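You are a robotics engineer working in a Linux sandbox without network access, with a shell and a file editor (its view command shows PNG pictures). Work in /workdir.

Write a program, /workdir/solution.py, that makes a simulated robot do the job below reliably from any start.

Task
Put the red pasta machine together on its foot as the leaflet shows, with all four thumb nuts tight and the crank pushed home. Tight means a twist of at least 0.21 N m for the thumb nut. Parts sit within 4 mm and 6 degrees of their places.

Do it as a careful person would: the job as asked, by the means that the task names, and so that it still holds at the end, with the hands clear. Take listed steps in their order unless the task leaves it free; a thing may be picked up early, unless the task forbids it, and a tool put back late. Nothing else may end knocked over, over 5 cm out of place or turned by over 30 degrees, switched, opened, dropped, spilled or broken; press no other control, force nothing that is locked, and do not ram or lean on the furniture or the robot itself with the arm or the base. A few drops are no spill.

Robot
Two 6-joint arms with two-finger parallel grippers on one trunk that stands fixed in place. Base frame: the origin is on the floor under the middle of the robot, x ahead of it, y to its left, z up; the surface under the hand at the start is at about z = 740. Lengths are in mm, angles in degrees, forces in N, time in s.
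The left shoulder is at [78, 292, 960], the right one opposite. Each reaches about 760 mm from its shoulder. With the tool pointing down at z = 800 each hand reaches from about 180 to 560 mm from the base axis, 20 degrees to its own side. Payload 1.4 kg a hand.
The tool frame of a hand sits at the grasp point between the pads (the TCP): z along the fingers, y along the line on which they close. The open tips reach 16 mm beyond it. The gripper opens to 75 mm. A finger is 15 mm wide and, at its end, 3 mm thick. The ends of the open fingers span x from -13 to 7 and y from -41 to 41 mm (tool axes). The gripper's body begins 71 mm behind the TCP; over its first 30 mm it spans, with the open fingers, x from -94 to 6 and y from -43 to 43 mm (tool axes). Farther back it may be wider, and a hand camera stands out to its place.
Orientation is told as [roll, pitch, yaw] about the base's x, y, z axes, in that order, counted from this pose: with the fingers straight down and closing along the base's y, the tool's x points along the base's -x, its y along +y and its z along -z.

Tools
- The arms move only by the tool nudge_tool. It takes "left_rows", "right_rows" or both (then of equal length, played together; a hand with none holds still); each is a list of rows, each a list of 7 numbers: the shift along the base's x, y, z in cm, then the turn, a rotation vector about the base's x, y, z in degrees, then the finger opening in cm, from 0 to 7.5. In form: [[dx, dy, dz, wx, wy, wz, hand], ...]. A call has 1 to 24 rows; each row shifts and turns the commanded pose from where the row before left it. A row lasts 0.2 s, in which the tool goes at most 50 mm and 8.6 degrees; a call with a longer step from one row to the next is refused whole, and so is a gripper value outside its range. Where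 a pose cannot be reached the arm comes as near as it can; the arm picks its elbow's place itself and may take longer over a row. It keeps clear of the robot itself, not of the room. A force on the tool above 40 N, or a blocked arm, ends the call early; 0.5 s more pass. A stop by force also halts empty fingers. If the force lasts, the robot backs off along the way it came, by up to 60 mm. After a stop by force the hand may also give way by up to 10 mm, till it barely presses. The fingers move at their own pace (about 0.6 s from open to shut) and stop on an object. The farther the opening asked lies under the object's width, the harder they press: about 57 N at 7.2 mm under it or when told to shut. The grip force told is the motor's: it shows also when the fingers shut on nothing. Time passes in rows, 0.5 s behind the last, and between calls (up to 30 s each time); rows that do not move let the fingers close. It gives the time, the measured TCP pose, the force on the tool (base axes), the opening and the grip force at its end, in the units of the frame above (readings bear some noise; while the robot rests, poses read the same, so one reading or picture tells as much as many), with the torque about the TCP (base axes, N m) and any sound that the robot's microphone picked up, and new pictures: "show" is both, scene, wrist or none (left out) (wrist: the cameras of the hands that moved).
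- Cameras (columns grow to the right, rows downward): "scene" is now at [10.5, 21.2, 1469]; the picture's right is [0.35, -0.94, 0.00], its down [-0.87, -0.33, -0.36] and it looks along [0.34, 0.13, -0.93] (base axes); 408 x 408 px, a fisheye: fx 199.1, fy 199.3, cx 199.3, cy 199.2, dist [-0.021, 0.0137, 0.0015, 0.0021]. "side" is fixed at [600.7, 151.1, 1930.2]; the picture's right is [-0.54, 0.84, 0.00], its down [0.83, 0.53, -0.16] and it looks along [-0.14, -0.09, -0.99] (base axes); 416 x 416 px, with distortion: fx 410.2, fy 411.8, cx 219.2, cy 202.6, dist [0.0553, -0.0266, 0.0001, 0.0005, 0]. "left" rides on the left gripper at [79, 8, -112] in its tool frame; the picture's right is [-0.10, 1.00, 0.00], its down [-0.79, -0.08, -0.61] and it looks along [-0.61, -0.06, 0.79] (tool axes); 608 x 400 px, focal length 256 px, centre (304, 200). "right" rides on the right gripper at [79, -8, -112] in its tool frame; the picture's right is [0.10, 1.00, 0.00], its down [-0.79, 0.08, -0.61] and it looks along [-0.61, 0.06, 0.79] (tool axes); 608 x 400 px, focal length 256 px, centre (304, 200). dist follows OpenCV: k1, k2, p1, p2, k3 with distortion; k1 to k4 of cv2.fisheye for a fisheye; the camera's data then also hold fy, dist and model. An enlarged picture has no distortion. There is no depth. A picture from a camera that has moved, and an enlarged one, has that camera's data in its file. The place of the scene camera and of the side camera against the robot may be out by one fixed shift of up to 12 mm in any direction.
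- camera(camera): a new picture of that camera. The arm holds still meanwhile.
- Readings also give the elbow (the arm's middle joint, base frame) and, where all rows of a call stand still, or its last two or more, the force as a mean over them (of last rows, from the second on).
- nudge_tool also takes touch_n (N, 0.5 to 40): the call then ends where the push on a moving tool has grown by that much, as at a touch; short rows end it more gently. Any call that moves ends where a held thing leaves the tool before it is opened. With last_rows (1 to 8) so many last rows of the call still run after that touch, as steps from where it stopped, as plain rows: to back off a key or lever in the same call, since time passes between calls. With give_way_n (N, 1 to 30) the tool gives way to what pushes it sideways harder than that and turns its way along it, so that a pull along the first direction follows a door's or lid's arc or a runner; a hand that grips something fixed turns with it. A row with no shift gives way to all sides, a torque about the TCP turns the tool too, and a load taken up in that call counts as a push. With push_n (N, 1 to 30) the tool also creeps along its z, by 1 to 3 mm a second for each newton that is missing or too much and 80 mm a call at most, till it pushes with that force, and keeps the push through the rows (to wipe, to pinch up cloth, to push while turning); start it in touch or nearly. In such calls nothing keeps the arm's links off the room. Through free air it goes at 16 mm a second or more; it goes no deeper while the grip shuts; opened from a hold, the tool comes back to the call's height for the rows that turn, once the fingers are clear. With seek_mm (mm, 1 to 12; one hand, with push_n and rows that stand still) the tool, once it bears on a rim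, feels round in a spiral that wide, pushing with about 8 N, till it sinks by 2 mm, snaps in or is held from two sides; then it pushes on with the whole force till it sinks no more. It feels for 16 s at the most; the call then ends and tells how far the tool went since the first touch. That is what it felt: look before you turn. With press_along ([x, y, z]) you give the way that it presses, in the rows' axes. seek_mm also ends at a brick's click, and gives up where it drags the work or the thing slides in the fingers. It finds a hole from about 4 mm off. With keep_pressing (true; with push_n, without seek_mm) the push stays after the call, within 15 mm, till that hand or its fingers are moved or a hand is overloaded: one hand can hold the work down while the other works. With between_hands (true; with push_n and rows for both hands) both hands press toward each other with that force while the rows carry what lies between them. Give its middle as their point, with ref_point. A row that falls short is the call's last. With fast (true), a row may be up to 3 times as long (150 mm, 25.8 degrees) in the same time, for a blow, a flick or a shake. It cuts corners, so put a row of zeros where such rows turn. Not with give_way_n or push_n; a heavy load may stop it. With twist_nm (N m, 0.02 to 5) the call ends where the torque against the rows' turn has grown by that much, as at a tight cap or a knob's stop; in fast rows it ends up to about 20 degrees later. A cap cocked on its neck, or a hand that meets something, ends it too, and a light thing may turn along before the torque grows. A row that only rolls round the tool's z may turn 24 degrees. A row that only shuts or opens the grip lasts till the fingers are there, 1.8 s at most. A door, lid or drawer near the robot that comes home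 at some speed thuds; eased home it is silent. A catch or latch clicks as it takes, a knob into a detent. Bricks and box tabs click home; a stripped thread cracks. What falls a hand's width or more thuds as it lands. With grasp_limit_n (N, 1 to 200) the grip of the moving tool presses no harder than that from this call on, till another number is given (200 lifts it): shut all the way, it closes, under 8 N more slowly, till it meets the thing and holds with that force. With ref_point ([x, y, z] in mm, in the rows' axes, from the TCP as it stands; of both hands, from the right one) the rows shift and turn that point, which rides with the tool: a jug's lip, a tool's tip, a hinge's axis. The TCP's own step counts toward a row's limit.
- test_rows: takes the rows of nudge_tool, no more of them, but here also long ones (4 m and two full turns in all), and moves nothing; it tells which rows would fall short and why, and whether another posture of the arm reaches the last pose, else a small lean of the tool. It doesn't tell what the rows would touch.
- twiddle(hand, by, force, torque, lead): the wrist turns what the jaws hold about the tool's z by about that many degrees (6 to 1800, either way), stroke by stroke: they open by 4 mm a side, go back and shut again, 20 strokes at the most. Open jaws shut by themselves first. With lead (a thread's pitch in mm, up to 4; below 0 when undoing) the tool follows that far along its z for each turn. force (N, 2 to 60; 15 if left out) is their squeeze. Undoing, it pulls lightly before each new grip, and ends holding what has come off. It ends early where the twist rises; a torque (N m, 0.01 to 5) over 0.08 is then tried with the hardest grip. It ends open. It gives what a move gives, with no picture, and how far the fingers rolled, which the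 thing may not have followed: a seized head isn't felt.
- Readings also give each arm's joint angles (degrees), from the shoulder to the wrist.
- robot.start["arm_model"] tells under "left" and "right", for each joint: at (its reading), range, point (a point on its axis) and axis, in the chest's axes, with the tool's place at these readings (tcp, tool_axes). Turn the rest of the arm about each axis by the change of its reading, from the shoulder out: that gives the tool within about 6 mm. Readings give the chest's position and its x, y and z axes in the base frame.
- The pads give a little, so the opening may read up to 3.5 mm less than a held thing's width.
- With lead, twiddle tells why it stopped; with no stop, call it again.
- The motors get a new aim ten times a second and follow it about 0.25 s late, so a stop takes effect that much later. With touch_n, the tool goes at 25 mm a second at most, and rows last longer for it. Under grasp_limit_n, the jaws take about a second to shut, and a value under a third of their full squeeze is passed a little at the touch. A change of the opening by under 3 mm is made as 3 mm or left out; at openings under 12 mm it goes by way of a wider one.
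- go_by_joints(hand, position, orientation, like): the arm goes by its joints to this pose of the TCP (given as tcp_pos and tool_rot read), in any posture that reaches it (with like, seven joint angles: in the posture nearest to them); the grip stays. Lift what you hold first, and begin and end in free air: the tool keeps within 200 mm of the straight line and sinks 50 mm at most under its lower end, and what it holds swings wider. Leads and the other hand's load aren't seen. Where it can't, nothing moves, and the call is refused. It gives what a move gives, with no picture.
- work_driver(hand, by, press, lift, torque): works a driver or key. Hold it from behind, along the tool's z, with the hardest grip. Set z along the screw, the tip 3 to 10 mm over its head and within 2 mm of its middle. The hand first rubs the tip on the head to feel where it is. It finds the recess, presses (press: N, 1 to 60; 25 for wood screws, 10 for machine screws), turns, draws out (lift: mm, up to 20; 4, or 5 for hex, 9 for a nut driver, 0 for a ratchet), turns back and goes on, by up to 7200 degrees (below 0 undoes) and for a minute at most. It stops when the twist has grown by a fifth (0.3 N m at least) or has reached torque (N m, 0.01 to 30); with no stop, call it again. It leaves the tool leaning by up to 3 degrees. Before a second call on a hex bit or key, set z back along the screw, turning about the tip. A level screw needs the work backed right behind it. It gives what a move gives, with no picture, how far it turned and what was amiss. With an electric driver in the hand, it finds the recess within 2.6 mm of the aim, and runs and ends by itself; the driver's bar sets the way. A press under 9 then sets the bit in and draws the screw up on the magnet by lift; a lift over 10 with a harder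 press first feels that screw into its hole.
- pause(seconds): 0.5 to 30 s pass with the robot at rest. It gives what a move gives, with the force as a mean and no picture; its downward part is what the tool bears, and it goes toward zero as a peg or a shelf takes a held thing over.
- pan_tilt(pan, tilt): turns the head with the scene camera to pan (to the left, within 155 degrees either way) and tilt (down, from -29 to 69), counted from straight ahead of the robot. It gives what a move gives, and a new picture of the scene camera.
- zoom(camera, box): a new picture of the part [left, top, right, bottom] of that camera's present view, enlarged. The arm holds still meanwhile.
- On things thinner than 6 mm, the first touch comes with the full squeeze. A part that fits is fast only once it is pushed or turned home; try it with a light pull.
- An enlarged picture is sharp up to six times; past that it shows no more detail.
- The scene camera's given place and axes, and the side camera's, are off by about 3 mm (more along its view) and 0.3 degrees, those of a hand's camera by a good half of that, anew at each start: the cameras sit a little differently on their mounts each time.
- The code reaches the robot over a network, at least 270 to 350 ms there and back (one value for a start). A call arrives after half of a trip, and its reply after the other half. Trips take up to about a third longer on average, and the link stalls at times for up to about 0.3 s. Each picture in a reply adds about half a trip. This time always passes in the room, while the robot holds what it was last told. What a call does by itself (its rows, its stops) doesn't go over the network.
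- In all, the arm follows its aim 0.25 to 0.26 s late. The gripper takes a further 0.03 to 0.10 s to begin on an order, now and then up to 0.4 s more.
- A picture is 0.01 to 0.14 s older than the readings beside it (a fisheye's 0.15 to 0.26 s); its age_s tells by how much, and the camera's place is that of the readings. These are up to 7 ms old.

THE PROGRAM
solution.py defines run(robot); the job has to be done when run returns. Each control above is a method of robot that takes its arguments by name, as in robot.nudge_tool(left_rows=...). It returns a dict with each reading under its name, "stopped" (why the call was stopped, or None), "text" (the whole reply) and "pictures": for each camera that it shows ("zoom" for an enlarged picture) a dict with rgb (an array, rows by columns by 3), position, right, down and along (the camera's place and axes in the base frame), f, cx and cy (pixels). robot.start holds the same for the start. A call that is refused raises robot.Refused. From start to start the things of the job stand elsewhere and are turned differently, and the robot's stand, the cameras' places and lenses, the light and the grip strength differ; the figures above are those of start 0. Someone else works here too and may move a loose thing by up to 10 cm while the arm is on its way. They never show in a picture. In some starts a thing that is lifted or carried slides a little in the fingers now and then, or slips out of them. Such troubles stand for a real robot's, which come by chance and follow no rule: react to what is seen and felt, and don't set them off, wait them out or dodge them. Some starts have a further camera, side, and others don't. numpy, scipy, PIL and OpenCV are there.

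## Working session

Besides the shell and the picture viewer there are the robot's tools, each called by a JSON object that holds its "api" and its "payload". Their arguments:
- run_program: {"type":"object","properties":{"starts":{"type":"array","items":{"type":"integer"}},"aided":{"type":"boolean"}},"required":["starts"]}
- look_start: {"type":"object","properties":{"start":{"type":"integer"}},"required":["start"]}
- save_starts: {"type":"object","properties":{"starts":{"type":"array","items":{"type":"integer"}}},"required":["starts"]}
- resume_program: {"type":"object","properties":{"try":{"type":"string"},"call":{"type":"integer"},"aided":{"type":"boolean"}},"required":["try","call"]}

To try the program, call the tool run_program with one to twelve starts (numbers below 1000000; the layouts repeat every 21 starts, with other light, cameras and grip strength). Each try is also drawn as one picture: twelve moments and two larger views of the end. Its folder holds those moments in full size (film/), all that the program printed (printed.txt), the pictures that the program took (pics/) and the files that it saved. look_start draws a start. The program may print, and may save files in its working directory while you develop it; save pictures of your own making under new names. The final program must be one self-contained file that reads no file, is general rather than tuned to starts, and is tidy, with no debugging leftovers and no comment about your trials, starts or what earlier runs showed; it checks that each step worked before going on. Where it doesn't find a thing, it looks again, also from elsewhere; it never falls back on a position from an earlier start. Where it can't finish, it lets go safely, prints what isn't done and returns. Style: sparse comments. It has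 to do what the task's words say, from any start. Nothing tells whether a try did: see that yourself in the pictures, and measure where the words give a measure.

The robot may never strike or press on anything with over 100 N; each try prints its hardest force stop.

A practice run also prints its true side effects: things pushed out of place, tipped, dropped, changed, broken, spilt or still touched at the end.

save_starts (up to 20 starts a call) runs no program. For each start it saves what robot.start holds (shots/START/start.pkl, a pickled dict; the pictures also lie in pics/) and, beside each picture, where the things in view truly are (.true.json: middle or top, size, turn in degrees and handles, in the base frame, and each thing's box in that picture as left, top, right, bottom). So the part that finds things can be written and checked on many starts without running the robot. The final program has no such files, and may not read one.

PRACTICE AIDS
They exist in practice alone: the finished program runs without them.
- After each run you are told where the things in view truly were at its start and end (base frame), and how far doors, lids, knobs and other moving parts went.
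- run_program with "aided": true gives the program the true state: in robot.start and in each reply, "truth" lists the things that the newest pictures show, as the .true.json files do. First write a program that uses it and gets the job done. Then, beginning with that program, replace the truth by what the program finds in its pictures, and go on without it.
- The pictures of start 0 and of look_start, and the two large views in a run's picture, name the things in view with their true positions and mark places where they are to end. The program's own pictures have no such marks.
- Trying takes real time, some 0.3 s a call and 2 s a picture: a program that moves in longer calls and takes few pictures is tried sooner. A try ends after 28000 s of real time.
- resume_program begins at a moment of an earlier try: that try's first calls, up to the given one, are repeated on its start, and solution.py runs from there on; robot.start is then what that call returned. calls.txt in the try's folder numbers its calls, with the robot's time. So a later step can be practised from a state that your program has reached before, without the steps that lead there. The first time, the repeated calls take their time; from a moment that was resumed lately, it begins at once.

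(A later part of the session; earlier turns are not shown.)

```bash
cd /workdir && cat src/d_arm.py src/j_job.py
```

```text
# ---------------------------------------------------------------- kinematics

SIDES = {'left': 1, 'right': -1}
DOWN = np.diag([-1.0, 1.0, -1.0])
TOOL = pose(DOWN, (-44, 0, -166.3))
JOINT_LOW = np.array([-148.0, -88, 22, -87, 3, -118])
JOINT_HIGH = np.array([173.0, 118, 174, 87, 177, 118])
ROW_UNITS = np.array([10.0, 10, 10, 1, 1, 1])
STIFFNESS = np.radians([80.0, 80, 80, 10, 10, 10])
LINK_WEIGHTS = [(1, (0, 0, 132), 13.7), (2, (122, 0, 55), 9.8), (3, (0, 0, -40), 4.4), (4, (0, 0, 0), 3.9),
                (6, (-30, 0, -110), 6.9)]


def hinge(axis, degrees, at):
    a = np.radians(degrees)
    i, j = (axis + 1) % 3, (axis + 2) % 3
    m = np.tile(pose(EYE, at), np.shape(a) + (1, 1))
    m[..., i, i] = m[..., j, j] = np.cos(a)
    m[..., j, i], m[..., i, j] = np.sin(a), -np.sin(a)
    return m


def chain(side, q):
    """The frames of the six links and of the tool, for one posture or an array of them."""
    q = np.moveaxis(np.asarray(q, float), -1, 0)
    steps = [hinge(2, -side * q[0], (60, 300 * side, 960)), hinge(1, q[1], (20, 0, 0)), hinge(1, q[2] - 90, (0, 0, 264)),
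             hinge(1, q[3] - 90, (245, 0, 60)), hinge(0, side * (q[4] - 90), (0, 0, -74)),
             hinge(2, side * q[5], (0, 0, 0)), TOOL]
    return list(itertools.accumulate(steps, np.matmul))


def solve(side, tool):
    """Joint angles for one tool pose or an array of them; nan out of reach."""
    flange = tool @ inv(TOOL)
    x, y, z = np.moveaxis(flange[..., :3, 3] - (60, 300 * side, 960), -1, 0)
    heading = np.degrees(np.arctan2(y, x))
    m = hinge(2, -heading, (0, 0, 0)) @ flange
    pitch = np.arctan2(m[..., 0, 2], m[..., 2, 2])
    roll, yaw = np.arcsin(np.clip(-m[..., 1, 2], -1, 1)), np.arctan2(m[..., 1, 0], m[..., 1, 1])
    out, up = np.hypot(x, y) - 20 + 74 * np.sin(pitch), z + 74 * np.cos(pitch)
    upper, fore = 264, np.hypot(245, 60)
    with np.errstate(invalid='ignore'):
        bend = np.arccos((out ** 2 + up ** 2 - upper ** 2 - fore ** 2) / (2 * upper * fore))
    shoulder = np.arctan2(out, up) - np.arctan2(fore * np.sin(bend), upper + fore * np.cos(bend))
    elbow = bend + np.arctan2(60, 245)
    return np.stack([-side * heading, *np.degrees([shoulder, elbow, pitch + np.pi - shoulder - elbow]),
                     90 + side * np.degrees(roll), side * np.degrees(yaw)], -1)


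def jacobian(side, q, point):
    """The twist of a point that rides with the tool, per degree of each joint."""
    links = chain(side, q)
    axes = np.array([m[:3, k] * s for m, k, s in zip(links, (2, 1, 1, 1, 0, 2), (-side, 1, 1, 1, side, side))])
    return np.c_[np.radians(np.cross(axes, point - np.array([m[:3, 3] for m in links[:6]]))), axes].T


def refined(side, q, sigma, tool):
    """Joint angles from a guess that is good to sigma, and a reading of the tool's pose."""
    scale = 1 / np.repeat((0.08, 0.04), 3)
    slope, miss = jacobian(side, q, tool[:3, 3]) * scale[:, None], offset(tool, chain(side, q)[6]) * scale
    return q + np.linalg.solve(slope.T @ slope + np.eye(6) / sigma ** 2, slope.T @ miss)


def torques(side, q, point, wrench):
    return np.degrees(jacobian(side, q, point)[:3].T @ wrench[:3]) / 1000 + jacobian(side, q, point)[3:].T @ wrench[3:]


def slack(q):
    """How many degrees the nearest joint has left; negative out of reach."""
    return np.nan_to_num(np.minimum(q - JOINT_LOW, JOINT_HIGH - q).min(-1), nan=-99)


def picture_place(picture):
    u, _, v = np.linalg.svd(np.array([picture['right'], picture['down'], picture['along']], float).T)
    return pose(u @ v, picture['position'])


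# ---------------------------------------------------------------- an arm

class Trouble(Exception):
    """A step did not work out."""


class Slipped(Trouble):
    """A part has left the hand."""


class Arm:
    """Moves one arm against its friction and keeps track of how far its readings are from the truth."""

    # The error holds: joint offsets, shift of the base, twist of the camera, passing joint errors (play and flex).
    ERROR_SIGMAS = np.r_[1.5, 2.5, 2.5, 2.5, 1.5, 1.5, 8, 8, 5, 2, 2, 2, 0.25, 0.25, 0.25, [0.15] * 6]
    LEAST_STEP = np.array([0.06, 0.15, 0.35, 0.1, 0.06, 0.08])
    STEP_NOISE = np.array([0.08, 0.2, 0.45, 0.14, 0.08, 0.1])

    def __init__(self, robot, name):
        self.robot, self.name, self.side = robot, name, SIDES[name]
        self.error, self.error_cov = np.zeros(21), np.diag(self.ERROR_SIGMAS ** 2)
        self.command = self.read_tool(robot.start)
        self.lens = View(robot.start['pictures'][name], picture_place(robot.start['pictures'][name]))
        self.mount = inv(self.command) @ self.lens.place
        self.q = solve(self.side, self.command)
        self.width = self.opening = min(75.0, robot.start[name + '_gripper_width'])
        self.bias, self.extra_band = np.array([0, -0.2, -0.15, -0.1, 0, 0]), np.zeros(6)
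        self.pulse_leads = {way: np.zeros(6) for way in BOTH}
        self.held = self.in_hand = self.last_seen = None
        self.weight, self.force, self.torque, self.heard, self.calls = 0.0, np.zeros(3), np.zeros(3), '', 0
        self.parked = self.adrift = False

    def read_tool(self, reply):
        turn = Rotation.from_euler('xyz', reply[self.name + '_tool_rot'], degrees=True).as_matrix()
        return pose(turn @ DOWN, reply[self.name + '_tcp_pos'])

    def links(self, q=None, error=None):
        q, error = self.q if q is None else q, self.error if error is None else error
        shift = pose(EYE, error[6:9])
        return [shift @ m for m in chain(self.side, q + error[:6] + error[15:])]

    def tool(self, q=None):
        return self.links(q)[6]

    def camera(self, q=None, error=None):
        error = self.error if error is None else error
        return self.links(q, error)[6] @ nudged(self.mount, error[9:15])

    def joints(self, tool):
        return solve(self.side, pose(EYE, -self.error[6:9]) @ tool) - self.error[:6] - self.error[15:]

    def jacobian(self, point, q=None):
        q = self.q if q is None else q
        return jacobian(self.side, q + self.error[:6], point - self.error[6:9])

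    def note_joints(self, q):
        moved = np.abs(q - self.q)
        fade = np.r_[np.ones(15), np.exp(-moved.max() / 25) * np.ones(6)]
        noise = np.r_[np.zeros(15), 0.15 ** 2 * (1 - fade[15:] ** 2) + 0.1 ** 2 * np.minimum(moved / 0.5, 1) + 0.02 ** 2]
        self.error = self.error * fade
        self.error_cov = self.error_cov * np.outer(fade, fade) + np.diag(noise)
        self.q = q
        self.carry()

    def carry(self):
        if self.held:
            self.held.place = self.tool() @ self.in_hand

    def sensitivity(self, place_of, point):
        """How each part of the error moves a point that rides with place_of(error)."""
        now = place_of(self.error)
        return lever(point - now[:3, 3]) @ np.array([offset(place_of(self.error + 0.01 * e), now) / 0.01 for e in np.eye(21)]).T

    def doubt(self, point):
        """The covariance of the camera's place, told at a point."""
        slope = self.sensitivity(lambda error: self.camera(error=error), point)
        return slope @ self.error_cov @ slope.T

    def learn(self, place_of, seen, point, information, floor=(0.3, 0.1)):
        """Takes in that place_of(error) was measured as seen; information holds for a twist about point."""
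        information = np.linalg.solve(np.eye(6) + information * np.repeat(floor, 3) ** 2, information)
        prior = self.error
        for _ in range(3):
            slope, motion = self.sensitivity(place_of, point), seen @ inv(place_of(self.error))
            gain = self.error_cov @ slope.T @ np.linalg.solve(information @ slope @ self.error_cov @ slope.T + np.eye(6), information)
            self.error = prior + gain @ (twist_at(motion, point) + slope @ (self.error - prior))
        self.error_cov = self.error_cov - gain @ slope @ self.error_cov
        self.error_cov = (self.error_cov + self.error_cov.T) / 2
        self.carry()

    def band(self, q):
        """How far a joint's aim has to lead before it moves."""
        links = chain(self.side, q)
        load = sum(w * norm((apply(links[k], at) - links[1][:3, 3])[:2]) for k, at, w in LINK_WEIGHTS) / 1000
        return np.array([0.45, 0.17 * (load + 0.3 * self.weight), 1.0, 1.3, 1.02, 0.97]) + self.extra_band

    def rest_aim(self, q, wrench=None, point=(0, 0, 0)):
        """The aim that holds the arm and its load at q, exerting a wrench (N, N m) at a point of the tool."""
        tool = chain(self.side, q)[6]
        lead = 0 if wrench is None else torques(self.side, q, apply(tool, point), wrench)
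        if self.held:
            middle = apply(tool @ self.in_hand, self.held.shape.middle)
            lead = lead + torques(self.side, q, middle, np.r_[self.weight * UP, 0, 0, 0])
        return q + self.bias + lead / STIFFNESS

    def send(self, aims, openings=None, **options):
        """Plays joint aims, one a row, cut into rows that the robot takes; with twist_nm, tells why they were stopped."""
        rows, ends, last, pace = [], [], self.command, 3 if options.get('fast') else 1
        for i, aim in enumerate(aims):
            self.opening = float(np.clip(self.opening if openings is None else openings[i], 0, 75))
            goal = chain(self.side, np.clip(aim, JOINT_LOW, JOINT_HIGH))[6]
            step = offset(goal, last)
            for left in range(int(max(norm(step[:3]) / 49, norm(step[3:]) / 8.4) / pace) + 1, 0, -1):
                row = (offset(goal, last) / left / ROW_UNITS).round(2) * (i == 0 or np.any(aim != aims[i - 1]))
                last = nudged(last, row * ROW_UNITS)
                rows.append([*map(float, row), round(self.opening / 10, 2)])
                ends.append(last)
        self.calls += 1
        self.parked, self.heard = False, ''
        for i in range(0, len(rows), 24):
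            reply = self.robot.nudge_tool(**{self.name + '_rows': rows[i:i + 24]}, **options)
            self.take(reply, ends[i:i + 24][-1])
            self.heard += reply['text']
            if reply['stopped'] and 'twist_nm' in options:
                return reply['stopped']
            if reply['stopped']:
                raise (Slipped if 'left the tool' in reply['stopped'] else Trouble)(reply['stopped'])
            if 'out of reach' in reply['text']:
                self.command = self.read_tool(reply)
                self.reset_command()
                raise Trouble('out of reach')

    def take(self, reply, command):
        tool = self.read_tool(reply)
        self.command, self.adrift = (tool, True) if reply['stopped'] else (command, self.adrift)
        self.width, self.force = reply[self.name + '_gripper_width'], np.array(reply[self.name + '_contact_force'])
        self.torque = np.array(reply[self.name + '_wrist_torque'])
        self.note_joints(refined(self.side, np.delete(reply[self.name + '_joint angles'], 2), 0.04, tool))

    def reset_command(self):
        """Rows are relative, so their errors add up and a stop leaves the command unknown: an absolute move sets it anew."""
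        q = np.clip(self.rest_aim(self.q), JOINT_LOW + 1, JOINT_HIGH - 1)
        tool, self.calls = chain(self.side, q)[6], 0
        angles = Rotation.from_matrix(tool[:3, :3] @ DOWN).as_euler('xyz', degrees=True)
        q0 = self.q  # DEBUG
        try:
            self.take(self.robot.go_by_joints(hand=self.name, position=tool[:3, 3].tolist(), orientation=angles.tolist(),
                                              like=np.insert(q, 2, 0).tolist()), tool)
            self.adrift = False
            log('   reset moved', self.q - q0)  # DEBUG
        except self.robot.Refused:
            pass

    def leads(self, path, least):
        """For each waypoint, the way that each joint is being driven: -1, 0 or 1."""
        reached, way, ways = self.q.copy(), np.zeros(6), []
        for i, q in enumerate(path):
            ahead = path[min(i + 2, len(path) - 1)] - reached
            turning = (np.abs(ahead) > least) & (np.sign(ahead) == np.sign(q - reached))
            way = np.where(turning, np.sign(ahead), way)
            reached = np.where((q - reached) * way > 0, q, reached)
            ways.append(way)
        return np.array(ways)

    def follow(self, path, opening=None, free=True):
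        """Runs through joint waypoints, one a row. In free air it learns from where the joints come to rest."""
        start, ways = self.q, self.leads(path, self.LEAST_STEP)
        aims = [self.rest_aim(q) + way * self.band(q) for q, way in zip(path, ways)]
        aims += aims[-1:] * 2 + [self.rest_aim(path[-1])]
        self.send(aims, None if opening is None else [opening] * len(aims))
        if free:
            short = np.clip(path[-1] - self.q, -1.2, 1.2)
            driven = (ways[-1] != 0) & ((np.abs(self.q - start) > 0.25) | (short * ways[-1] > 0.3))
            self.bias = np.clip(self.bias + 0.25 * short * driven, -1.2, 1.2)
            self.extra_band = np.clip(self.extra_band + 0.1 * short * ways[-1] * driven, -0.5, 1.2)

    def stride(self, legs, lead=0.0, **options):
        """Runs briskly through legs of joint waypoints, each of which begins by setting the fingers."""
        path, openings = [self.q], [self.opening]
        for waypoints, opening in legs:
            path += [path[-1], *waypoints, waypoints[-1]]
            openings += [opening] * (len(waypoints) + 2)
        aims = [self.rest_aim(q) + way * self.band(q) for q, way in zip(path, self.leads(path, self.LEAST_STEP))]
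        aims = aims[:-2] + [aims[-1] + lead] * 2 + [self.rest_aim(path[-1])]
        return self.send(aims, openings + openings[-1:], fast=True, **options)

    def pressing(self, path, wrenches, point):
        """The aims for joint waypoints in contact. Small moves are left to the shoulder and to the wrenches."""
        shoulder = np.arange(6) == 1
        ways = self.leads(path, np.where(shoulder, 0.15, 0.8))
        ways *= shoulder | (np.abs(np.diff([self.q, *path], axis=0)) > 0.03)
        return [self.rest_aim(q, w, point) + way * self.band(q) for q, w, way in zip(path, wrenches, ways)]

    def press(self, path, wrenches, point):
        aims = self.pressing(path, wrenches, point)
        self.send(aims + aims[-1:] + [self.rest_aim(path[-1])])

    def pulse(self, step, free=True):
        """Steps some joints a little, while their friction holds the others."""
        start, way = self.q, np.sign(step)
        rest = self.rest_aim(start + step)
        self.send([rest + way * self.band(start) + sum((way == w) * self.pulse_leads[w] for w in BOTH)] * 3 + [rest])
        short = np.clip(start + step - self.q, -1, 1) + 0.15 * way * (np.abs(self.q - start) < 0.05)
        log('     pulse', step, 'got', self.q - start)  # DEBUG
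        for w in BOTH if free else ():
            self.pulse_leads[w] = np.clip(self.pulse_leads[w] + 0.75 * short * (way == w), -1.5, 1.5)

    def sinking(self, depth, point):
        """The step of the shoulder alone that lowers a point of the tool."""
        return (np.arange(6) == 1) * -depth / self.jacobian(apply(self.tool(), point))[2, 1]

    def dip(self, depth, point, push):
        """Makes such a step with the wrist braced by a push."""
        step = self.sinking(depth, point)
        braced = self.rest_aim(self.q + step, np.r_[-push * UP, 0, 0, 0], point)
        lead = np.sign(step) * self.band(self.q) + (step != 0) * self.pulse_leads[1]
        self.send([braced + lead] * 3 + [self.rest_aim(self.q + step)])

    def correction(self, goal, point, weights, later=()):
        """The joint steps that best take the tool to a goal at a point, and the weighted miss without them.

        The joints named in later make their step afterwards, till the tool is there."""
        miss, slope = weights @ twist_at(goal @ inv(self.tool()), point), weights @ self.jacobian(point)
        noise, options = norm(slope, axis=0) * self.STEP_NOISE, []
        noise[list(later)] = 0
        for used in itertools.product(*[(True,) if j in later else (False, True) for j in range(6)]):
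            used = np.array(used)
            part = slope * used
            step = np.linalg.solve(part.T @ part + np.diag(0.05 * noise ** 2 + 1e-6), part.T @ miss)
            options.append((np.hypot(norm(miss - part @ step), norm(noise[used] * np.hypot(1, step[used] / 2))), step * used))
        return min(options, key=lambda o: o[0])[1], options[0][0]

    def trim(self, goal, point, weights, pulses=3):
        for _ in range(pulses):
            step, miss = self.correction(goal, point, weights)
            if miss < 1 or not step.any():
                break
            self.pulse(step)

    def sweep(self, a, b, stride=40.0):
        """Joint waypoints from a to b, at most a stride apart at the tool."""
        tools = chain(self.side, np.linspace(a, b, 9))[6]
        steps = np.array([offset(m, n) for m, n in zip(tools[1:], tools)])
        count = int(8 * max(norm(steps[:, :3], axis=1).max(), 5.5 * norm(steps[:, 3:], axis=1).max()) / stride) + 1
        return list(np.linspace(a, b, count + 1)[1:])

    def line(self, goal, stride=15.0):
        """Joint waypoints along the straight line to a tool pose."""
        start = self.tool()
        step = offset(goal, start)
        count = int(max(norm(step[:3]), 4 * norm(step[3:])) / stride) + 1
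        path = self.joints(np.array([nudged(start, step * (i + 1) / count) for i in range(count)]))
        if slack(path[-1]) < -1:
            raise Trouble('out of reach')
        return list(path if np.isfinite(path).all() else np.linspace(self.q, path[-1], count + 1)[1:])

    def grip(self, opening, force=200):
        self.send([self.rest_aim(self.q)] * 2, [opening] * 2, grasp_limit_n=force)

    def gripper(self, tool=None, width=None):
        tool, width = self.tool() if tool is None else tool, self.width if width is None else width
        return [(FINGERS[s], tool @ pose(EYE, (0, s * width / 2, 0))) for s in BOTH] + [(RAIL, tool)]


# ---------------------------------------------------------------- the job

# Where a hand looks round from, and how it is turned there.
LOOKOUTS = [((520, 270, 910), -55), ((330, 170, 1010), -45), ((400, 300, 1000), 10)]


class Job:
    def __init__(self, robot):
        self.bench, self.arms = Bench(), [Arm(robot, name) for name in SIDES]
        self.eyes, self.planner = Eyes(robot, self.bench, self.arms), Planner(self.bench, self.arms)
        self.hands = Hands(self.arms, self.bench, self.eyes, self.planner)
        self.to_do, self.placed, self.unfound = [slot for step in STEPS for slot in step], None, []

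    def begin(self):
        for arm in self.arms:
            lifted = np.r_[0.7 * arm.q[0], PARK[1:]]
            arm.follow(arm.sweep(arm.q, lifted) + arm.sweep(lifted, ALOFT))
            arm.parked = True
        self.eyes.survey()

    def seat(self, slot):
        return self.bench.foot.place @ pose(rz(slot[2]), slot[1])

    def shift(self, thing, dearest=70):
        """One go at bringing a part to a handier place; tells whether there was a way."""
        goals = goals_for(thing.kind, self.seat(next(slot for slot in self.to_do if slot[0] == thing.kind)))
        move = self.planner.plan(thing, goals, True)
        if move:
            self.carry(thing, move, goals)
            return True
        cost, push = self.planner.drag(thing)
        if cost < dearest:
            log('== drag', thing.kind, push.arm.name, thing.middle(), push.shift, 'cost %.1f' % cost)  # DEBUG
            thing.moves += 1
            self.hands.drag(thing, push)
        return cost < dearest

    def clear_back(self):
        """Fetches a part that the machine would hide from the hands; tells whether there was one."""
        for thing in self.bench.things:
            x, y, _ = apply(inv(self.bench.foot.place), thing.middle())
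            if x > 50 and abs(y) < 170 and thing.kind not in FRAMES and thing.moves < 12:
                if np.isinf(self.planner.hardship(thing, thing.place)) and self.fetch([thing]):
                    return True
        return False

    def fetch(self, things):
        """One go at bringing one of these parts within reach, if need be by moving its neighbours away."""
        loose = [t for t in self.bench.things if not t.fitted and not self.bench.in_machine(t)]
        things = [t for t in things if t in loose]
        gaps = {other: min(t.shape.distance(apply(inv(t.place) @ other.place, other.shape.at)).min() for t in things)
                for other in loose if things and other not in things and not other.moves}
        neighbours = sorted((other for other in gaps if gaps[other] < 125), key=gaps.get)
        return any(self.shift(t) for t in things + neighbours) or any(self.shift(t, np.inf) for t in things)

    def carry(self, thing, move, goals):
        """Picks a part up; gives the goal that it can be taken to, or sets it down."""
        arm = move.arm
        log('== %s %s from' % (thing.kind, arm.name), thing.middle(), 'to', move.target.place[:3, 3], 'cost %.1f final %d rough %d gap %d' % (move.cost, move.target.final, move.rough, move.gap), 'lean', lean(thing.place @ move.tool), lean(move.target.place @ move.grip), 'slant', rotvec(inv(move.grip) @ move.tool).round(), 'pinch', apply(move.grip, PINCH), move.grip[:3, 1])  # DEBUG
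        self.hands.pick(thing, move)
        target = self.planner.best_target(arm, goals if move.target.final else [move.target])
        target = target or self.planner.best_target(arm, self.planner.waystations(thing, goals))
        if not target:
            return self.hands.put_back(arm)
        return target if target.final else self.hands.set_down(arm, target)

    def mount(self, kind, seat):
        """One go at bringing a part of this kind to its seat or nearer to it."""
        goals, things = goals_for(kind, seat), [t for t in self.bench.things if t.kind == kind and not t.fitted]
        plans = [plan for plan in ((self.planner.plan(t, goals), t) for t in things) if plan[0]]
        if not plans:
            if self.fetch(things):
                return
            raise Trouble(f'no {kind} can be reached')
        move, thing = min(plans, key=lambda plan: plan[0].cost + 6 * (not plan[0].target.final))
        arm, target = move.arm, self.carry(thing, move, goals)
        if not target:
            return
        log('   goal', offset(target.place, seat), 'lean', lean(target.place @ inv(arm.in_hand)))  # DEBUG
        thing.failures.append((arm, move.tool))
        self.hands.insert(arm, target)
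        thing.fitted, self.placed, thing.failures = True, thing, []
        if kind == 'crank':
            self.hands.swing_down(arm, seat)
        self.hands.let_go(arm, self.hands.release_opening(arm))
        if kind not in ('nut', 'crank') and not self.eyes.check_seat(arm, thing, target.seat):
            self.placed = None
            raise Trouble(f'the {kind} does not sit right')

    def step(self, slot):
        """One go at a step of the leaflet; tells whether it is done."""
        kind, seat = slot[0], self.seat(slot)
        if not any(t.fitted for t in self.bench.things) and self.clear_back():
            return False
        if not self.placed:
            self.mount(kind, seat)
            if self.placed and kind in ('nut', 'crank'): self.checkpoint()  # DEBUG
        if not self.placed:
            return False
        if kind == 'nut':
            self.hands.screw_down(self.placed, seat)
        if kind == 'crank':
            self.hands.push_home(self.placed, seat)
        self.placed = None
        return True

    def search(self):
        """Looks for the missing parts from the head, then through the hands' cameras."""
        for arm in self.arms:
            if np.abs(arm.q - ALOFT).max() > 12:
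                self.hands.travel(arm, ALOFT)
        self.eyes.look_over()
        for arm, (at, yaw) in itertools.product(self.arms, LOOKOUTS):
            if self.bench.missing():
                self.hands.gauge(arm)
                self.hands.travel(arm, arm.joints(pose(rz(yaw * arm.side) @ ry(-15) @ DOWN, np.multiply(at, (1, arm.side, 1)))))
                self.eyes.look_round(arm)
        self.unfound = self.bench.missing()
        if self.unfound:
            self.bench.phantoms = []

    def empty_hands(self, trouble=None):
        for arm in self.arms:
            thing = arm.held
            if thing and thing.fitted:
                self.hands.let_go(arm, arm.width + 16)
            elif thing and (isinstance(trouble, Slipped) or arm.width < 1):
                self.bench.things.remove(thing)
                self.hands.let_go(arm, max(arm.opening, 30))
            elif thing:
                self.hands.put_back(arm)

    def recover(self, trouble):
        if isinstance(trouble, Lost):
            self.bench.things.remove(trouble.thing)
            self.bench.phantoms += [trouble.thing] * trouble.thing.unproven
            self.placed = None
        self.empty_hands(trouble)

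    def work(self):
        trouble, setbacks = None, 0
        while self.to_do and setbacks < 30:
            try:
                if trouble:
                    self.recover(trouble)
                trouble, kind = None, self.to_do[0][0]
                self.checkpoint()  # DEBUG
                at_hand = self.placed or any(t.kind == kind and not t.fitted for t in self.bench.things)
                if self.bench.missing() != self.unfound or not at_hand:
                    self.search()
                setbacks += 0.5
                if self.step(self.to_do[0]):
                    self.to_do, setbacks = self.to_do[1:], 0
            except Exception as error:
                if isinstance(error, Done): raise  # DEBUG
                trouble, setbacks = error, setbacks + 1
                log('TROUBLE', error if isinstance(error, Trouble) else traceback.format_exc())  # DEBUG
                self.troubles = getattr(self, 'troubles', 0) + 1  # DEBUG
                if self.troubles > SETUP.get('troubles', 4): raise  # DEBUG
        if self.to_do:
            raise trouble or Trouble(f'no headway with the {self.to_do[0][0]}')

    def finish(self):
        """Leaves the hands empty and clear."""
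        for arm in self.arms:
            for action in (self.empty_hands, lambda: self.hands.travel(arm, PARK)):
                try:
                    action()
                except Exception as error:
                    print(f'The {arm.name} hand could not be cleared: {error}')


def run(robot):
    job = Job(robot)
    try:
        job.begin()
        job.work()
    except Exception as error:
        print(f'Stopped: {error}')
    job.finish()
    print('Not done: ' + ', '.join(kind for kind, _, _ in job.to_do) if job.to_do else 'The pasta machine is put together.')
```

```bash
cd /workdir && cat src/h_eyes.py; cat dev.py
```

```text
# ---------------------------------------------------------------- looking

class Eyes:
    """Takes pictures and reads from them where the arms, the machine and the parts are."""

    def __init__(self, robot, bench, arms):
        self.robot, self.bench, self.arms = robot, bench, arms
        self.whole, self.head_shift = None, np.eye(4)

    def overview(self):
        """The whole table through the head camera, enlarged piece by piece."""
        whole = self.whole = self.robot.pan_tilt(pan=0, tilt=55)['pictures']['scene']
        pixels = to_pixels(whole, [(x, y, TABLE_Z) for x in (215, 500, 870) for y in (-700, 0, 700)])
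        low, high, tile = pixels.min(0), pixels.max(0), whole['rgb'].shape[1] / 5
        xs, ys = (np.linspace(a, b - tile, int(np.ceil((b - a) / (0.9 * tile) - 0.1))) for a, b in zip(low, high))
        tiles = [self.robot.zoom(camera='scene', box=[*map(float, (x, y, x + tile, y + tile))])['pictures']['zoom']
                 for x in xs for y in ys]
        return View(stitched(whole, tiles), picture_place(whole))

    def survey(self):
        view = self.overview()
        told = view.place
        self.bench.survey(view)
        self.head_shift = view.place @ inv(told)

    def look(self, arm, points=None, margin=12.0):
        """A picture from a hand's camera, enlarged to the points if there are any."""
        size = arm.lens.size
        low, high = np.zeros(2), size
        if points is not None:
            arm.lens.place = arm.camera()
            pixels, margin = arm.lens.pixels(points), margin * arm.lens.scale(points.mean(0))
            low, high = (pixels.min(0) - margin).clip(0, size), (pixels.max(0) + margin).clip(0, size)
        span = size * np.clip(((high - low) / size).max(), 0.2, 1)
        low = ((low + high - span) / 2).clip(0, size - span)
        picture = self.robot.zoom(camera=arm.name, box=[*map(float, low), *map(float, low + span)])['pictures']['zoom']
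        return View(picture, arm.camera())

    def machine(self, but=None):
        return [self.bench.foot.body()] + [t.body() for t in self.bench.things if t.fitted and t is not but]

    def loose(self, arm, also=None):
        return [t.body() for t in self.bench.things if not t.fitted or t is also] + arm.gripper()

    def anchor(self, arm, view, but=None):
        """Sets the arm's error right by the machine in a picture; tells whether that worked."""
        bodies, screens = self.machine(but), self.loose(arm, but)
        centre = self.bench.foot.middle()
        doubt = 4 * arm.doubt(centre) + spread(EYE, 1, 1, 1, 0.3, 0.3, 0.3)
        off = np.sqrt(np.trace(doubt[:3, :3])) / 2
        first = int(np.clip(2.5 * off * view.scale(centre), 7, 16))
        fit = view.fit(bodies, doubt, screens, reaches=(first, first * 2 // 3, 5, 4))
        if off > 6:
            shifts = itertools.product(range(-51, 52, 17), repeat=2)
            others = [view.fit(bodies, doubt, screens, pose(EYE, view.place[:3, :2] @ s), (16, 16, 11, 7, 4)) for s in shifts]
            fit = max([fit] + others, key=lambda f: (f.quality - 0.3) * f.count)
        if fit.quality < 0.72:
            others = [view.fit(bodies, doubt, screens, shifted(fit.motion, s * step), (14, 9, 5, 4))
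                      for step in (view.place[:3, :3] * (4, 4, 7)).T for s in BOTH]
            fit = max([fit] + others, key=lambda f: f.quality + 0.04 * (f is fit))
        self.note(view, 'anchor', fit, bodies, screens)  # DEBUG
        if fit.quality < (0.55 if off > 6 else 0.4) or fit.count < (900 if off > 6 else 150):
            arm.error_cov = arm.error_cov + np.diag(arm.ERROR_SIGMAS ** 2) / 8 * (fit.count > 900 and off < 20)
            return False
        arm.learn(lambda error: arm.camera(error=error), inv(fit.motion) @ view.place, centre, fit.information)
        view.place = inv(fit.motion) @ view.place
        return True

    def glance(self, point):
        """The machine round a point through the head camera, whose place is set right by it."""
        at, half = to_pixels(self.whole, apply(inv(self.head_shift), point)), self.whole['rgb'].shape[1] / 12
        picture = self.robot.zoom(camera='scene', box=[*map(float, at - half), *map(float, at + half)])['pictures']['zoom']
        view = View(picture, self.head_shift @ picture_place(picture))
        view.balls = np.array([(*apply(links[int(k)], centre), radius) for links in (arm.links() for arm in self.arms)
                               for k, *centre, radius in ARM_BALLS])
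        screens = self.loose(self.arms[0]) + self.arms[1].gripper()
        fit = view.fit(self.machine(), spread(EYE, 2, 2, 2, 0.3, 0.3, 0.3), screens, reaches=(7, 5, 4))
        self.note(view, 'glance', fit, self.machine(), screens)  # DEBUG
        if fit.quality > 0.4 and fit.count > 200:
            self.head_shift, view.place = inv(fit.motion) @ self.head_shift, inv(fit.motion) @ view.place
        return view

    def gauge_fingers(self, arm, view):
        """Learns how the camera sits on the hand from the fingers in its picture."""
        place_of = lambda error: nudged(arm.mount, error[9:15])
        view.place, fingers = place_of(arm.error), arm.gripper(np.eye(4))[:2]
        fit = view.fit(fingers, spread(EYE, 2.5, 2.5, 2.5, 0.25, 0.25, 0.25), reaches=(16, 12, 8, 5, 4))
        self.note(view, 'fingers', fit, fingers, [])  # DEBUG
        if fit.quality > 0.3:
            arm.learn(place_of, inv(fit.motion) @ view.place, fit.centre, fit.information, (0.6, 0.5))

    def level(self, arm, view, thing, fit):
        """A part that lies flat on the table tells how high and how upright the camera is."""
        flat = self.bench.rested(thing.shape, levelled(thing), thing.middle())
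        off = offset(flat, thing.place)
        if norm(off[3:]) < 4 and abs(off[2]) < 14 and not self.bench.near_rack(thing.shape, thing.place):
            planar = fit.information[:, [0, 1, 5]]
            information = fit.information - planar @ np.linalg.solve(planar[[0, 1, 5]] + 1e-4 * EYE, planar.T)
            seen = flat @ inv(thing.place) @ view.place
            arm.learn(lambda error: arm.camera(error=error), seen, thing.middle(), information, (1.2, 0.8))
            thing.place, view.place = arm.camera() @ inv(view.place) @ thing.place, arm.camera()

    def spot(self, arm, thing, doubt, trusting=True, again=True):
        """Finds a loose part afresh within some mm of where it was; tells whether it is there.

        A part that is hidden from here can only be taken on trust."""
        bench = self.bench
        if bench.in_machine(thing):
            return self.fix(arm, thing)
        view = self.look(arm, apply(thing.place, thing.shape.corners), 12 + 2 * doubt)
        screens = bench.bodies([thing]) + arm.gripper()
        if not view.shows(thing.body(), screens):
            self.anchor(arm, self.look(arm))
            return trusting
        bench.prepare(view, screens)
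        seen = bench.refind(view, thing, screens, doubt)
        seen.good |= seen.sharp
        if doubt > 3 and (thing.upset or not seen.good or seen.quality < 0.62):
            others = [s for rest in RESTS[thing.kind] for s in bench.search(
                view, thing.kind, bench.turns(thing.kind, rest), view.pixels(thing.middle()), 30, screens, 3)]
            log('     others', [(round(s.score), round(s.outline), s.good, s.place[2, :3]) for s in [seen] + others])  # DEBUG
            seen = max([seen] + others, key=lambda s: s.good * (1e4 + s.worth * (1.15 if s is seen else 1)))
        self.note_sighting(view, thing, [seen], screens)  # DEBUG
        if seen.good:
            thing.place, thing.upset = seen.place, False
            if doubt > 3:
                self.level(arm, view, thing, seen.fit)
                if thing.kind in FRAMES:
                    bench.tell_frames_apart(view, [thing], arm.gripper())
        elif again and doubt > 3 and self.anchor(arm, self.look(arm)):
            return self.spot(arm, thing, doubt, trusting, False)
        return seen.good

    def weigh(self, views, thing, start, covariance, screens, first=10):
        """Fits a part from a start in one or two pictures: how much speaks for the outcome, the fit and the place."""
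        fit = views[0].fit([(thing.shape, start)], covariance, screens, np.eye(4), (first, first * 2 // 3, 5, 4), *views[1:])
        place, rating = fit.motion @ start, 6 * (fit.quality - 0.4) * fit.count / views[0].scale(fit.centre)
        if MAIN_MATERIAL[thing.kind] in (RED, BRASS, BLUE):
            rating += sum(view.classify().colour_fit((thing.shape, place), screens) for view in views) * min(1, 20 / thing.shape.radius) ** 0.5
        return rating, fit, place

    def gauge_load(self, arm, view, slip=1.0, head=None):
        """Measures how the part sits in the hand; tells whether it was seen there."""
        thing, tool = arm.held, view.place @ inv(arm.camera()) @ arm.tool()
        screens, pinch, across = arm.gripper(tool) + self.bench.bodies([thing]), apply(tool, PINCH), tool[:3, 1]
        reach = lever(apply(tool @ arm.last_seen, thing.shape.middle) - pinch)
        doubt = reach @ spread(tool, 2.5 * slip, 1.2, 2.5 * slip, 1.5 * slip, 4 * slip, 1.5 * slip) @ reach.T
        views, first = [view] + [head] * bool(head), int(np.clip(3 * slip * view.scale(pinch), 6, 18))
        rating, fit, place = self.weigh(views, thing, tool @ arm.last_seen, doubt, screens, first)
        for _ in range(3):
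            down = unit(np.cross(across, place[:3, np.argmax((thing.shape.high - thing.shape.low) * (1 - np.abs(across @ place[:3, :3])))]))
            slides, turns = [(3, 0), (0, 3)], (5, 10, 16) * bool(head)
            if fit.quality < 0.66:
                slides, turns = slides + [(8, 0), (14, 0), (20, 0), (0, 8), (6, 4), (6, -4)], (5, 10, 16, 24, 33, 45, 60)
            twists = [np.r_[s * (a * np.cross(down, across) + b * down), 0, 0, 0] for s in BOTH for a, b in slides if a < thing.shape.radius / 2]
            twists += [np.r_[0, 0, 0, s * a * across] for s in BOTH for a in turns]
            other = max((self.weigh(views, thing, nudged(place, twist, pinch), doubt, screens, max(first, 12)) for twist in twists),
                        key=lambda o: o[0])
            if other[1].quality < 0.5 or other[0] < rating * (1.01 if head or other[1].quality > fit.quality + 0.04 else 1.15):
                break
            rating, fit, place = other
        self.note(view, 'load', Fit(place @ inv(tool @ arm.last_seen), apply(tool @ arm.last_seen, thing.shape.middle), 0, fit.quality, fit.count), [(thing.shape, tool @ arm.last_seen)], screens)  # DEBUG
        if head: overlay(head, 'headload', [([(thing.shape, place)], (255, 255, 0))], screens)  # DEBUG
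        if fit.quality < 0.4:
            return False
        # in_hand also takes up what the picture tells of the hand's place beyond the arm's error.
        arm.last_seen, arm.in_hand = inv(tool) @ place, inv(arm.tool()) @ place
        arm.carry()
        return True

    def fix(self, arm, thing):
        """Finds a part in or on the machine near where it is thought to be, with two cameras; tells whether it is there."""
        view = self.look(arm, apply(thing.place, thing.shape.corners), 40)
        self.anchor(arm, view)
        views, screens = [view, self.glance(thing.middle())], self.bench.bodies([thing]) + arm.gripper()
        rating, fit, place = self.weigh(views, thing, thing.place, spread(EYE, 1.2, 1.2, 1.5, 1, 1, 1), screens)
        for size in (8, 5, 3):
            if fit.quality > 0.66:
                break
            turns = np.clip(size * 70 / thing.shape.radius * np.array([1, 2, 1]), 0, 35)
            starts = [nudged(place, RANDOM.normal(size=6) * np.r_[size, size, size, turns], apply(place, thing.shape.middle))
                      for _ in range(30)]
            doubt = spread(EYE, 5, 5, 5, 5, 8, 5)
            rough = sorted((self.weigh(views[1:], thing, start, doubt, screens, 12) for start in starts), key=lambda r: -r[0])
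            other = max((self.weigh(views, thing, r[2], doubt, screens, 16) for r in rough[:8]), key=lambda r: r[0])
            rating, fit, place = other if other[0] > rating + 0.25 * abs(rating) else (rating, fit, place)
        self.note(view, 'fix', Fit(place @ inv(thing.place), thing.middle(), 0, fit.quality, fit.count), [thing.body()], screens)  # DEBUG
        overlay(views[1], 'headfix', [([(thing.shape, place)], (255, 255, 0))], screens)  # DEBUG
        if fit.quality > 0.5:
            thing.place = place
        return fit.quality > 0.5

    def check_seat(self, arm, thing, seat):
        """Looks at a part that has been let go; tells whether it sits as it should."""
        thing.place, thing.fitted = seat, False
        if not self.fix(arm, thing):
            raise Lost(thing)
        if misfit(thing, seat) < 1:
            thing.place, thing.fitted = seat, True
        return thing.fitted

    def gauge_stud(self, arm, seat):
        """A nut's seat, set right by the tip of its stud, which has play in the yoke."""
        view = self.look(arm, apply(seat, SHAPES['nut'].corners), 32)
        self.anchor(arm, view)
        fit = view.fit([(SHAPES['stud'], seat)], spread(EYE, 0.8, 0.8, 0.12, 0.01, 0.01, 0.01),
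                       self.machine()[1:] + self.loose(arm), reaches=(12, 8, 5, 4))
        self.note(view, 'stud', fit, [(SHAPES['stud'], seat)], self.machine()[1:] + self.loose(arm))  # DEBUG
        return shifted(seat, fit.twist[:3] * (fit.quality > 0.6))

    def gauge_nut(self, arm, nut, seat):
        """Measures how high a nut stands on its stud; tells whether it is seen there."""
        view = self.look(arm, apply(nut.place, nut.shape.corners), 60)
        self.anchor(arm, view, nut)
        screens = self.bench.bodies([nut]) + arm.gripper()
        fits = [view.fit([(nut.shape, seat)], spread(EYE, 0.5, 0.5, 4, 0.7, 0.7, 10), screens, shifted(np.eye(4), z * UP), (7, 5, 4))
                for z in (0, 2, 4, 6)]
        fit = max(fits, key=lambda f: f.quality)
        self.note(view, 'nut', fit, [(nut.shape, seat)], screens)  # DEBUG
        if fit.quality > 0.55:
            nut.place = shifted(seat, np.clip(0.3 * (nut.place - seat)[2, 3] + 0.7 * fit.twist[2], 0, 8) * UP)
        return fit.quality > 0.55

    def gauge_crank(self, arm, crank, seat):
        """Measures how far the crank stands out and how it hangs."""
        view = self.look(arm, apply(seat, crank.shape.corners), 40)
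        self.anchor(arm, view, crank)
        views, screens = [view, self.glance(crank.middle())], self.bench.bodies([crank]) + arm.gripper()
        starts = [seat @ pose(rx(3) @ ry(a), (0, -out, 0.8)) for a in range(-24, 25, 6) for out in (2.5, 6, 10)]
        doubt = spread(seat, 2, 2.5, 0.6, 1.5, 4, 1)
        _, fit, place = max((self.weigh(views, crank, start, doubt, screens) for start in starts), key=lambda r: r[0])
        self.note(view, 'crank', Fit(place @ inv(seat), crank.middle(), 0, fit.quality, fit.count), [(crank.shape, seat)], screens)  # DEBUG
        overlay(views[1], 'headcrank', [([(crank.shape, place)], (255, 255, 0))], screens)  # DEBUG
        if fit.quality < 0.5:
            raise Lost(crank)
        crank.place = place
        log('   crank', offset(inv(seat) @ crank.place, np.eye(4)), true_of('crank', crank.middle()))  # DEBUG
        return offset(inv(seat) @ crank.place, np.eye(4))

    def find_missing(self, view, screens, sway=0.0):
        for fallen in (False, True):
            if self.bench.missing():
                found = self.bench.discover(view, screens, sway, fallen)
                for thing in found:
                    thing.upset = thing.unproven = True
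                log('   found', [(t.kind, t.middle(), t.place[2, :3]) for t in found], 'missing', self.bench.missing())  # DEBUG
        overlay(view, 'review', [(self.bench.bodies(), (255, 255, 0))], screens)  # DEBUG

    def review(self, view):
        """Forgets the loose parts that a picture doesn't show where they were."""
        bench = self.bench
        for thing in [t for t in bench.things if not t.fitted]:
            others = bench.bodies([thing])
            if view.inside(view.pixels(thing.middle()), 20):
                bench.prepare(view, others)
                seen = bench.settle(view, thing.kind, thing.place, others, 3)
                if seen.shown > 0.5 and not seen.good:
                    log('   forgot', thing.kind, thing.middle(), seen.agreement, seen.quality)  # DEBUG
                    bench.things.remove(thing)

    def look_round(self, arm):
        """Looks for the missing parts through a hand's camera, enlarging its picture piece by piece."""
        self.anchor(arm, self.look(arm))
        for corner in itertools.product((0, 0.275, 0.55), (0.1, 0.55)):
            box = np.r_[corner, np.add(corner, 0.45)] * np.tile(arm.lens.size, 2)
            view = View(self.robot.zoom(camera=arm.name, box=box.tolist())['pictures']['zoom'], arm.camera())
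            self.find_missing(view, arm.gripper(), 4)

    def look_over(self):
        view = self.overview()
        fit = view.fit(self.machine(), spread(EYE, 10, 10, 10, 0.4, 0.4, 0.4), reaches=(6, 4, 4),
                       start=inv(self.head_shift))
        view.place = inv(fit.motion) @ view.place
        self.review(view)
        self.find_missing(view, [])


# ---- development harness (not part of the final program)
import os, pickle, time, traceback, json
np.set_printoptions(precision=2, suppress=True, linewidth=220)
LOG = open('log.txt', 'w')
CLOCK = {'t': 0.0, 'n': 0, 'pic': 0}
def log(*a): print('%4d %5.0f' % (CLOCK['n'], CLOCK['t']), *a, file=LOG, flush=True)
def lean(T): return round(angle(T[:3, 2], -UP))
class Done(Exception): pass
class Counted:
    def __init__(self, robot): self._r, self.start, self.Refused = robot, robot.start, robot.Refused
    def __getattr__(self, name):
        def call(**k):
            cpu = time.process_time() - CLOCK.get('cpu', time.process_time()); CLOCK['sum'] = CLOCK.get('sum', 0) + cpu
            if cpu > 1.5: log('      cpu %.1f' % cpu)
            try: r = getattr(self._r, name)(**k)
            except self.Refused as e: log('REFUSED', name, e); raise
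            finally: CLOCK['cpu'] = time.process_time()
            if CLOCK['t'] - CLOCK.setdefault('t0', CLOCK['t']) > SETUP.get('secs', 1e9): raise Done()
            CLOCK['n'] += 1; CLOCK['t'] = r.get('time_s', CLOCK['t'])
            odd = [l for l in r['text'].split('\n') if l.split(':')[0] not in KEYS and 'joints allow' not in l and 'mean force' not in l and 'truth' not in l and 'stops so far' not in l] if name != 'zoom' else []
            if r.get('stopped') or (odd and name not in ('pan_tilt',)): log('  TEXT', r.get('stopped'), odd)
            if r.get('truth'):
                CLOCK['truth'] = r['truth']['things'] if isinstance(r['truth'], dict) else r['truth']
                with open('truth.pk', 'ab') as f: pickle.dump((CLOCK['n'], CLOCK['truth']), f)
            return r
        return call
KEYS = {h + '_' + k for h in SIDES for k in ('tcp_pos', 'tool_rot', 'contact_force', 'wrist_torque', 'gripper_width', 'grip_force', 'joint angles', 'elbow')} | {'time_s', 'chest position', 'chest axes', 'head pan, tilt', ''}
def overlay(view, tag, sets, screens):
    os.makedirs('n', exist_ok=True); im = view.rgb[:, :, ::-1].copy()
    for bodies, col in sets:
        for p in view.edges(bodies, screens)[1]: cv2.circle(im, tuple((p * 8).astype(int)), 6, col, -1, cv2.LINE_AA, 3)
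    CLOCK['pic'] += 1; cv2.putText(im, '%d %s' % (CLOCK['n'], tag), (3, 14), 0, 0.5, (0, 255, 255), 1); cv2.imwrite('n/%04d_%s.jpg' % (CLOCK['n'], tag), im)
def dump(view, tag, **k):
    os.makedirs('n', exist_ok=True)
    save('n/%04d_%s.pk' % (CLOCK['n'], tag), dict(jpg=cv2.imencode('.png', view.rgb)[1] if False else None, f=view.f, centre=view.centre, place=view.place, **k))
def note(self, view, tag, fit, bodies, screens):
    log('    ', tag, fit.twist, 'q %.2f n %d' % (fit.quality, fit.count))
    overlay(view, tag, [([(s, fit.motion @ p) for s, p in bodies], (255, 255, 0))], screens)
    dump(view, tag, bodies=bodies, screens=screens, motion=fit.motion)
def note_sighting(self, view, thing, seen, screens):
    log('     spot', [(offset(s.place, thing.place), 'agree %.2f q %.2f shown %.2f' % (s.agreement, s.quality, s.shown)) for s in seen[:1]])
    overlay(view, 'spot', [([(thing.shape, s.place)], (255, 255, 0)) for s in seen[:1]] or [([thing.body()], (0, 0, 255))], screens)
    dump(view, 'spot', bodies=[thing.body()], screens=screens, motion=seen[0].place @ inv(thing.place) if seen else np.eye(4))
Eyes.note, Eyes.note_sighting = note, note_sighting
_send = Arm.send
def send(self, aims, *a, **k):
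    q0 = self.q
    try: return _send(self, aims, *a, **k)
    finally:
        import inspect; fr = inspect.currentframe().f_back
        with open('moves.pk', 'ab') as f: pickle.dump(dict(n=CLOCK['n'], side=self.side, q0=q0, aims=np.array(aims), q=self.q, by=fr.f_code.co_name, free=fr.f_locals.get('free'), held=self.held.kind if self.held else None, in_hand=self.in_hand, force=self.force, error=self.error, torque=getattr(self, 'torque', None)), f)
Arm.send = send
def named():
    d = {('shape', k): v for k, v in SHAPES.items()}; d.update({('finger', k): v for k, v in FINGERS.items()}); d['rail', 0] = RAIL
    d.update({('class', k): v for k, v in globals().items() if isinstance(v, type) and v.__module__ == Job.__module__}); return d
def save(path, what):
    ids = {id(v): k for k, v in named().items()}
    class P(pickle.Pickler):
        def persistent_id(s, o): return ('robot', 0) if isinstance(o, Counted) else ('none', 0) if isinstance(o, Sighting) else ('dict', 0) if isinstance(o, dict) and any(isinstance(v, Grasps) for v in o.values()) else ids.get(id(o))
    with open(path, 'wb') as f: P(f).dump(what)
def restore(path, robot=None):
    d = named(); d['robot', 0] = robot; d['none', 0] = None; d['dict', 0] = {}
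    class U(pickle.Unpickler):
        def persistent_load(s, k): return d[k]
    return U(open(path, 'rb')).load()
def checkpoint(self):
    save('ck_%04d.pk' % CLOCK['n'], self); log('CHECKPOINT', len(self.to_do)); print(CLOCK['n'], CLOCK['t'], file=open('cks.txt', 'a'))
    if len(self.to_do) <= SETUP.get('until', -1): raise Done()
Job.checkpoint = checkpoint
START = int(os.getcwd().split('start')[-1].split('_')[0])
def slots(*kinds): return [s for step in STEPS for s in step if s[0] in kinds]
SETUP = json.load(open('/workdir/setup.json')) if os.path.exists('/workdir/setup.json') else {}
def run(robot):
    robot = Counted(robot); t0 = time.time()
    try:
        if robot.start['time_s'] > 0:
            import glob
            found = [l.split() + [f] for f in sorted(glob.glob('/workdir/runs/*_start%d/cks.txt' % START)) for l in open(f)]
            n, t, f = min(found[::-1], key=lambda c: abs(float(c[1]) - robot.start['time_s']))
            CLOCK['n'] = int(n); CLOCK['t'] = robot.start['time_s']; log('from', f, n, t)
            job = restore(f.replace('cks.txt', 'ck_%04d.pk' % int(n)), robot); job.__dict__.setdefault('placed', None); job.__dict__.setdefault('unfound', []); job.bench.__dict__.setdefault('phantoms', []); [a.__dict__.setdefault('adrift', False) for a in job.arms]; job.troubles = 0
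            job.eyes.arms = job.arms
            if not hasattr(job.eyes, 'whole'): job.eyes.whole = robot.pan_tilt(pan=0, tilt=55)['pictures']['scene']
            for t in job.bench.things: t.__dict__.setdefault('upset', False); t.__dict__.setdefault('evidence', np.zeros((2, 2)))
            for a in job.arms: log('resumed', a.name, solve(a.side, a.read_tool(robot.start)) - a.q)
        else:
            job = Job(robot); job.begin()
        (globals()[SETUP['call_fn']] if SETUP.get('call_fn') else Job.work)(job)
        job.finish(); log('FINISHED')
    except Done: log('DONE')
    except Exception: log(traceback.format_exc()); print(traceback.format_exc().split('\n')[-2][:100])
    try: job.checkpoint()
    except Exception: pass
    print('left', len(job.to_do), 'calls', CLOCK['n'], 'sim', round(CLOCK['t']), 'real', round(time.time() - t0), 'cpu', round(CLOCK.get('sum', 0)))
def true_of(name, near):
    ts = [t for t in CLOCK.get('truth') or [] if name in t['name']] if isinstance(CLOCK.get('truth'), list) else []
    t = min(ts, key=lambda t: norm(np.array(t['centre']) - near), default=None)
    return t and {k: t[k] for k in ('centre', 'yaw', 'tilt') if k in t}
```

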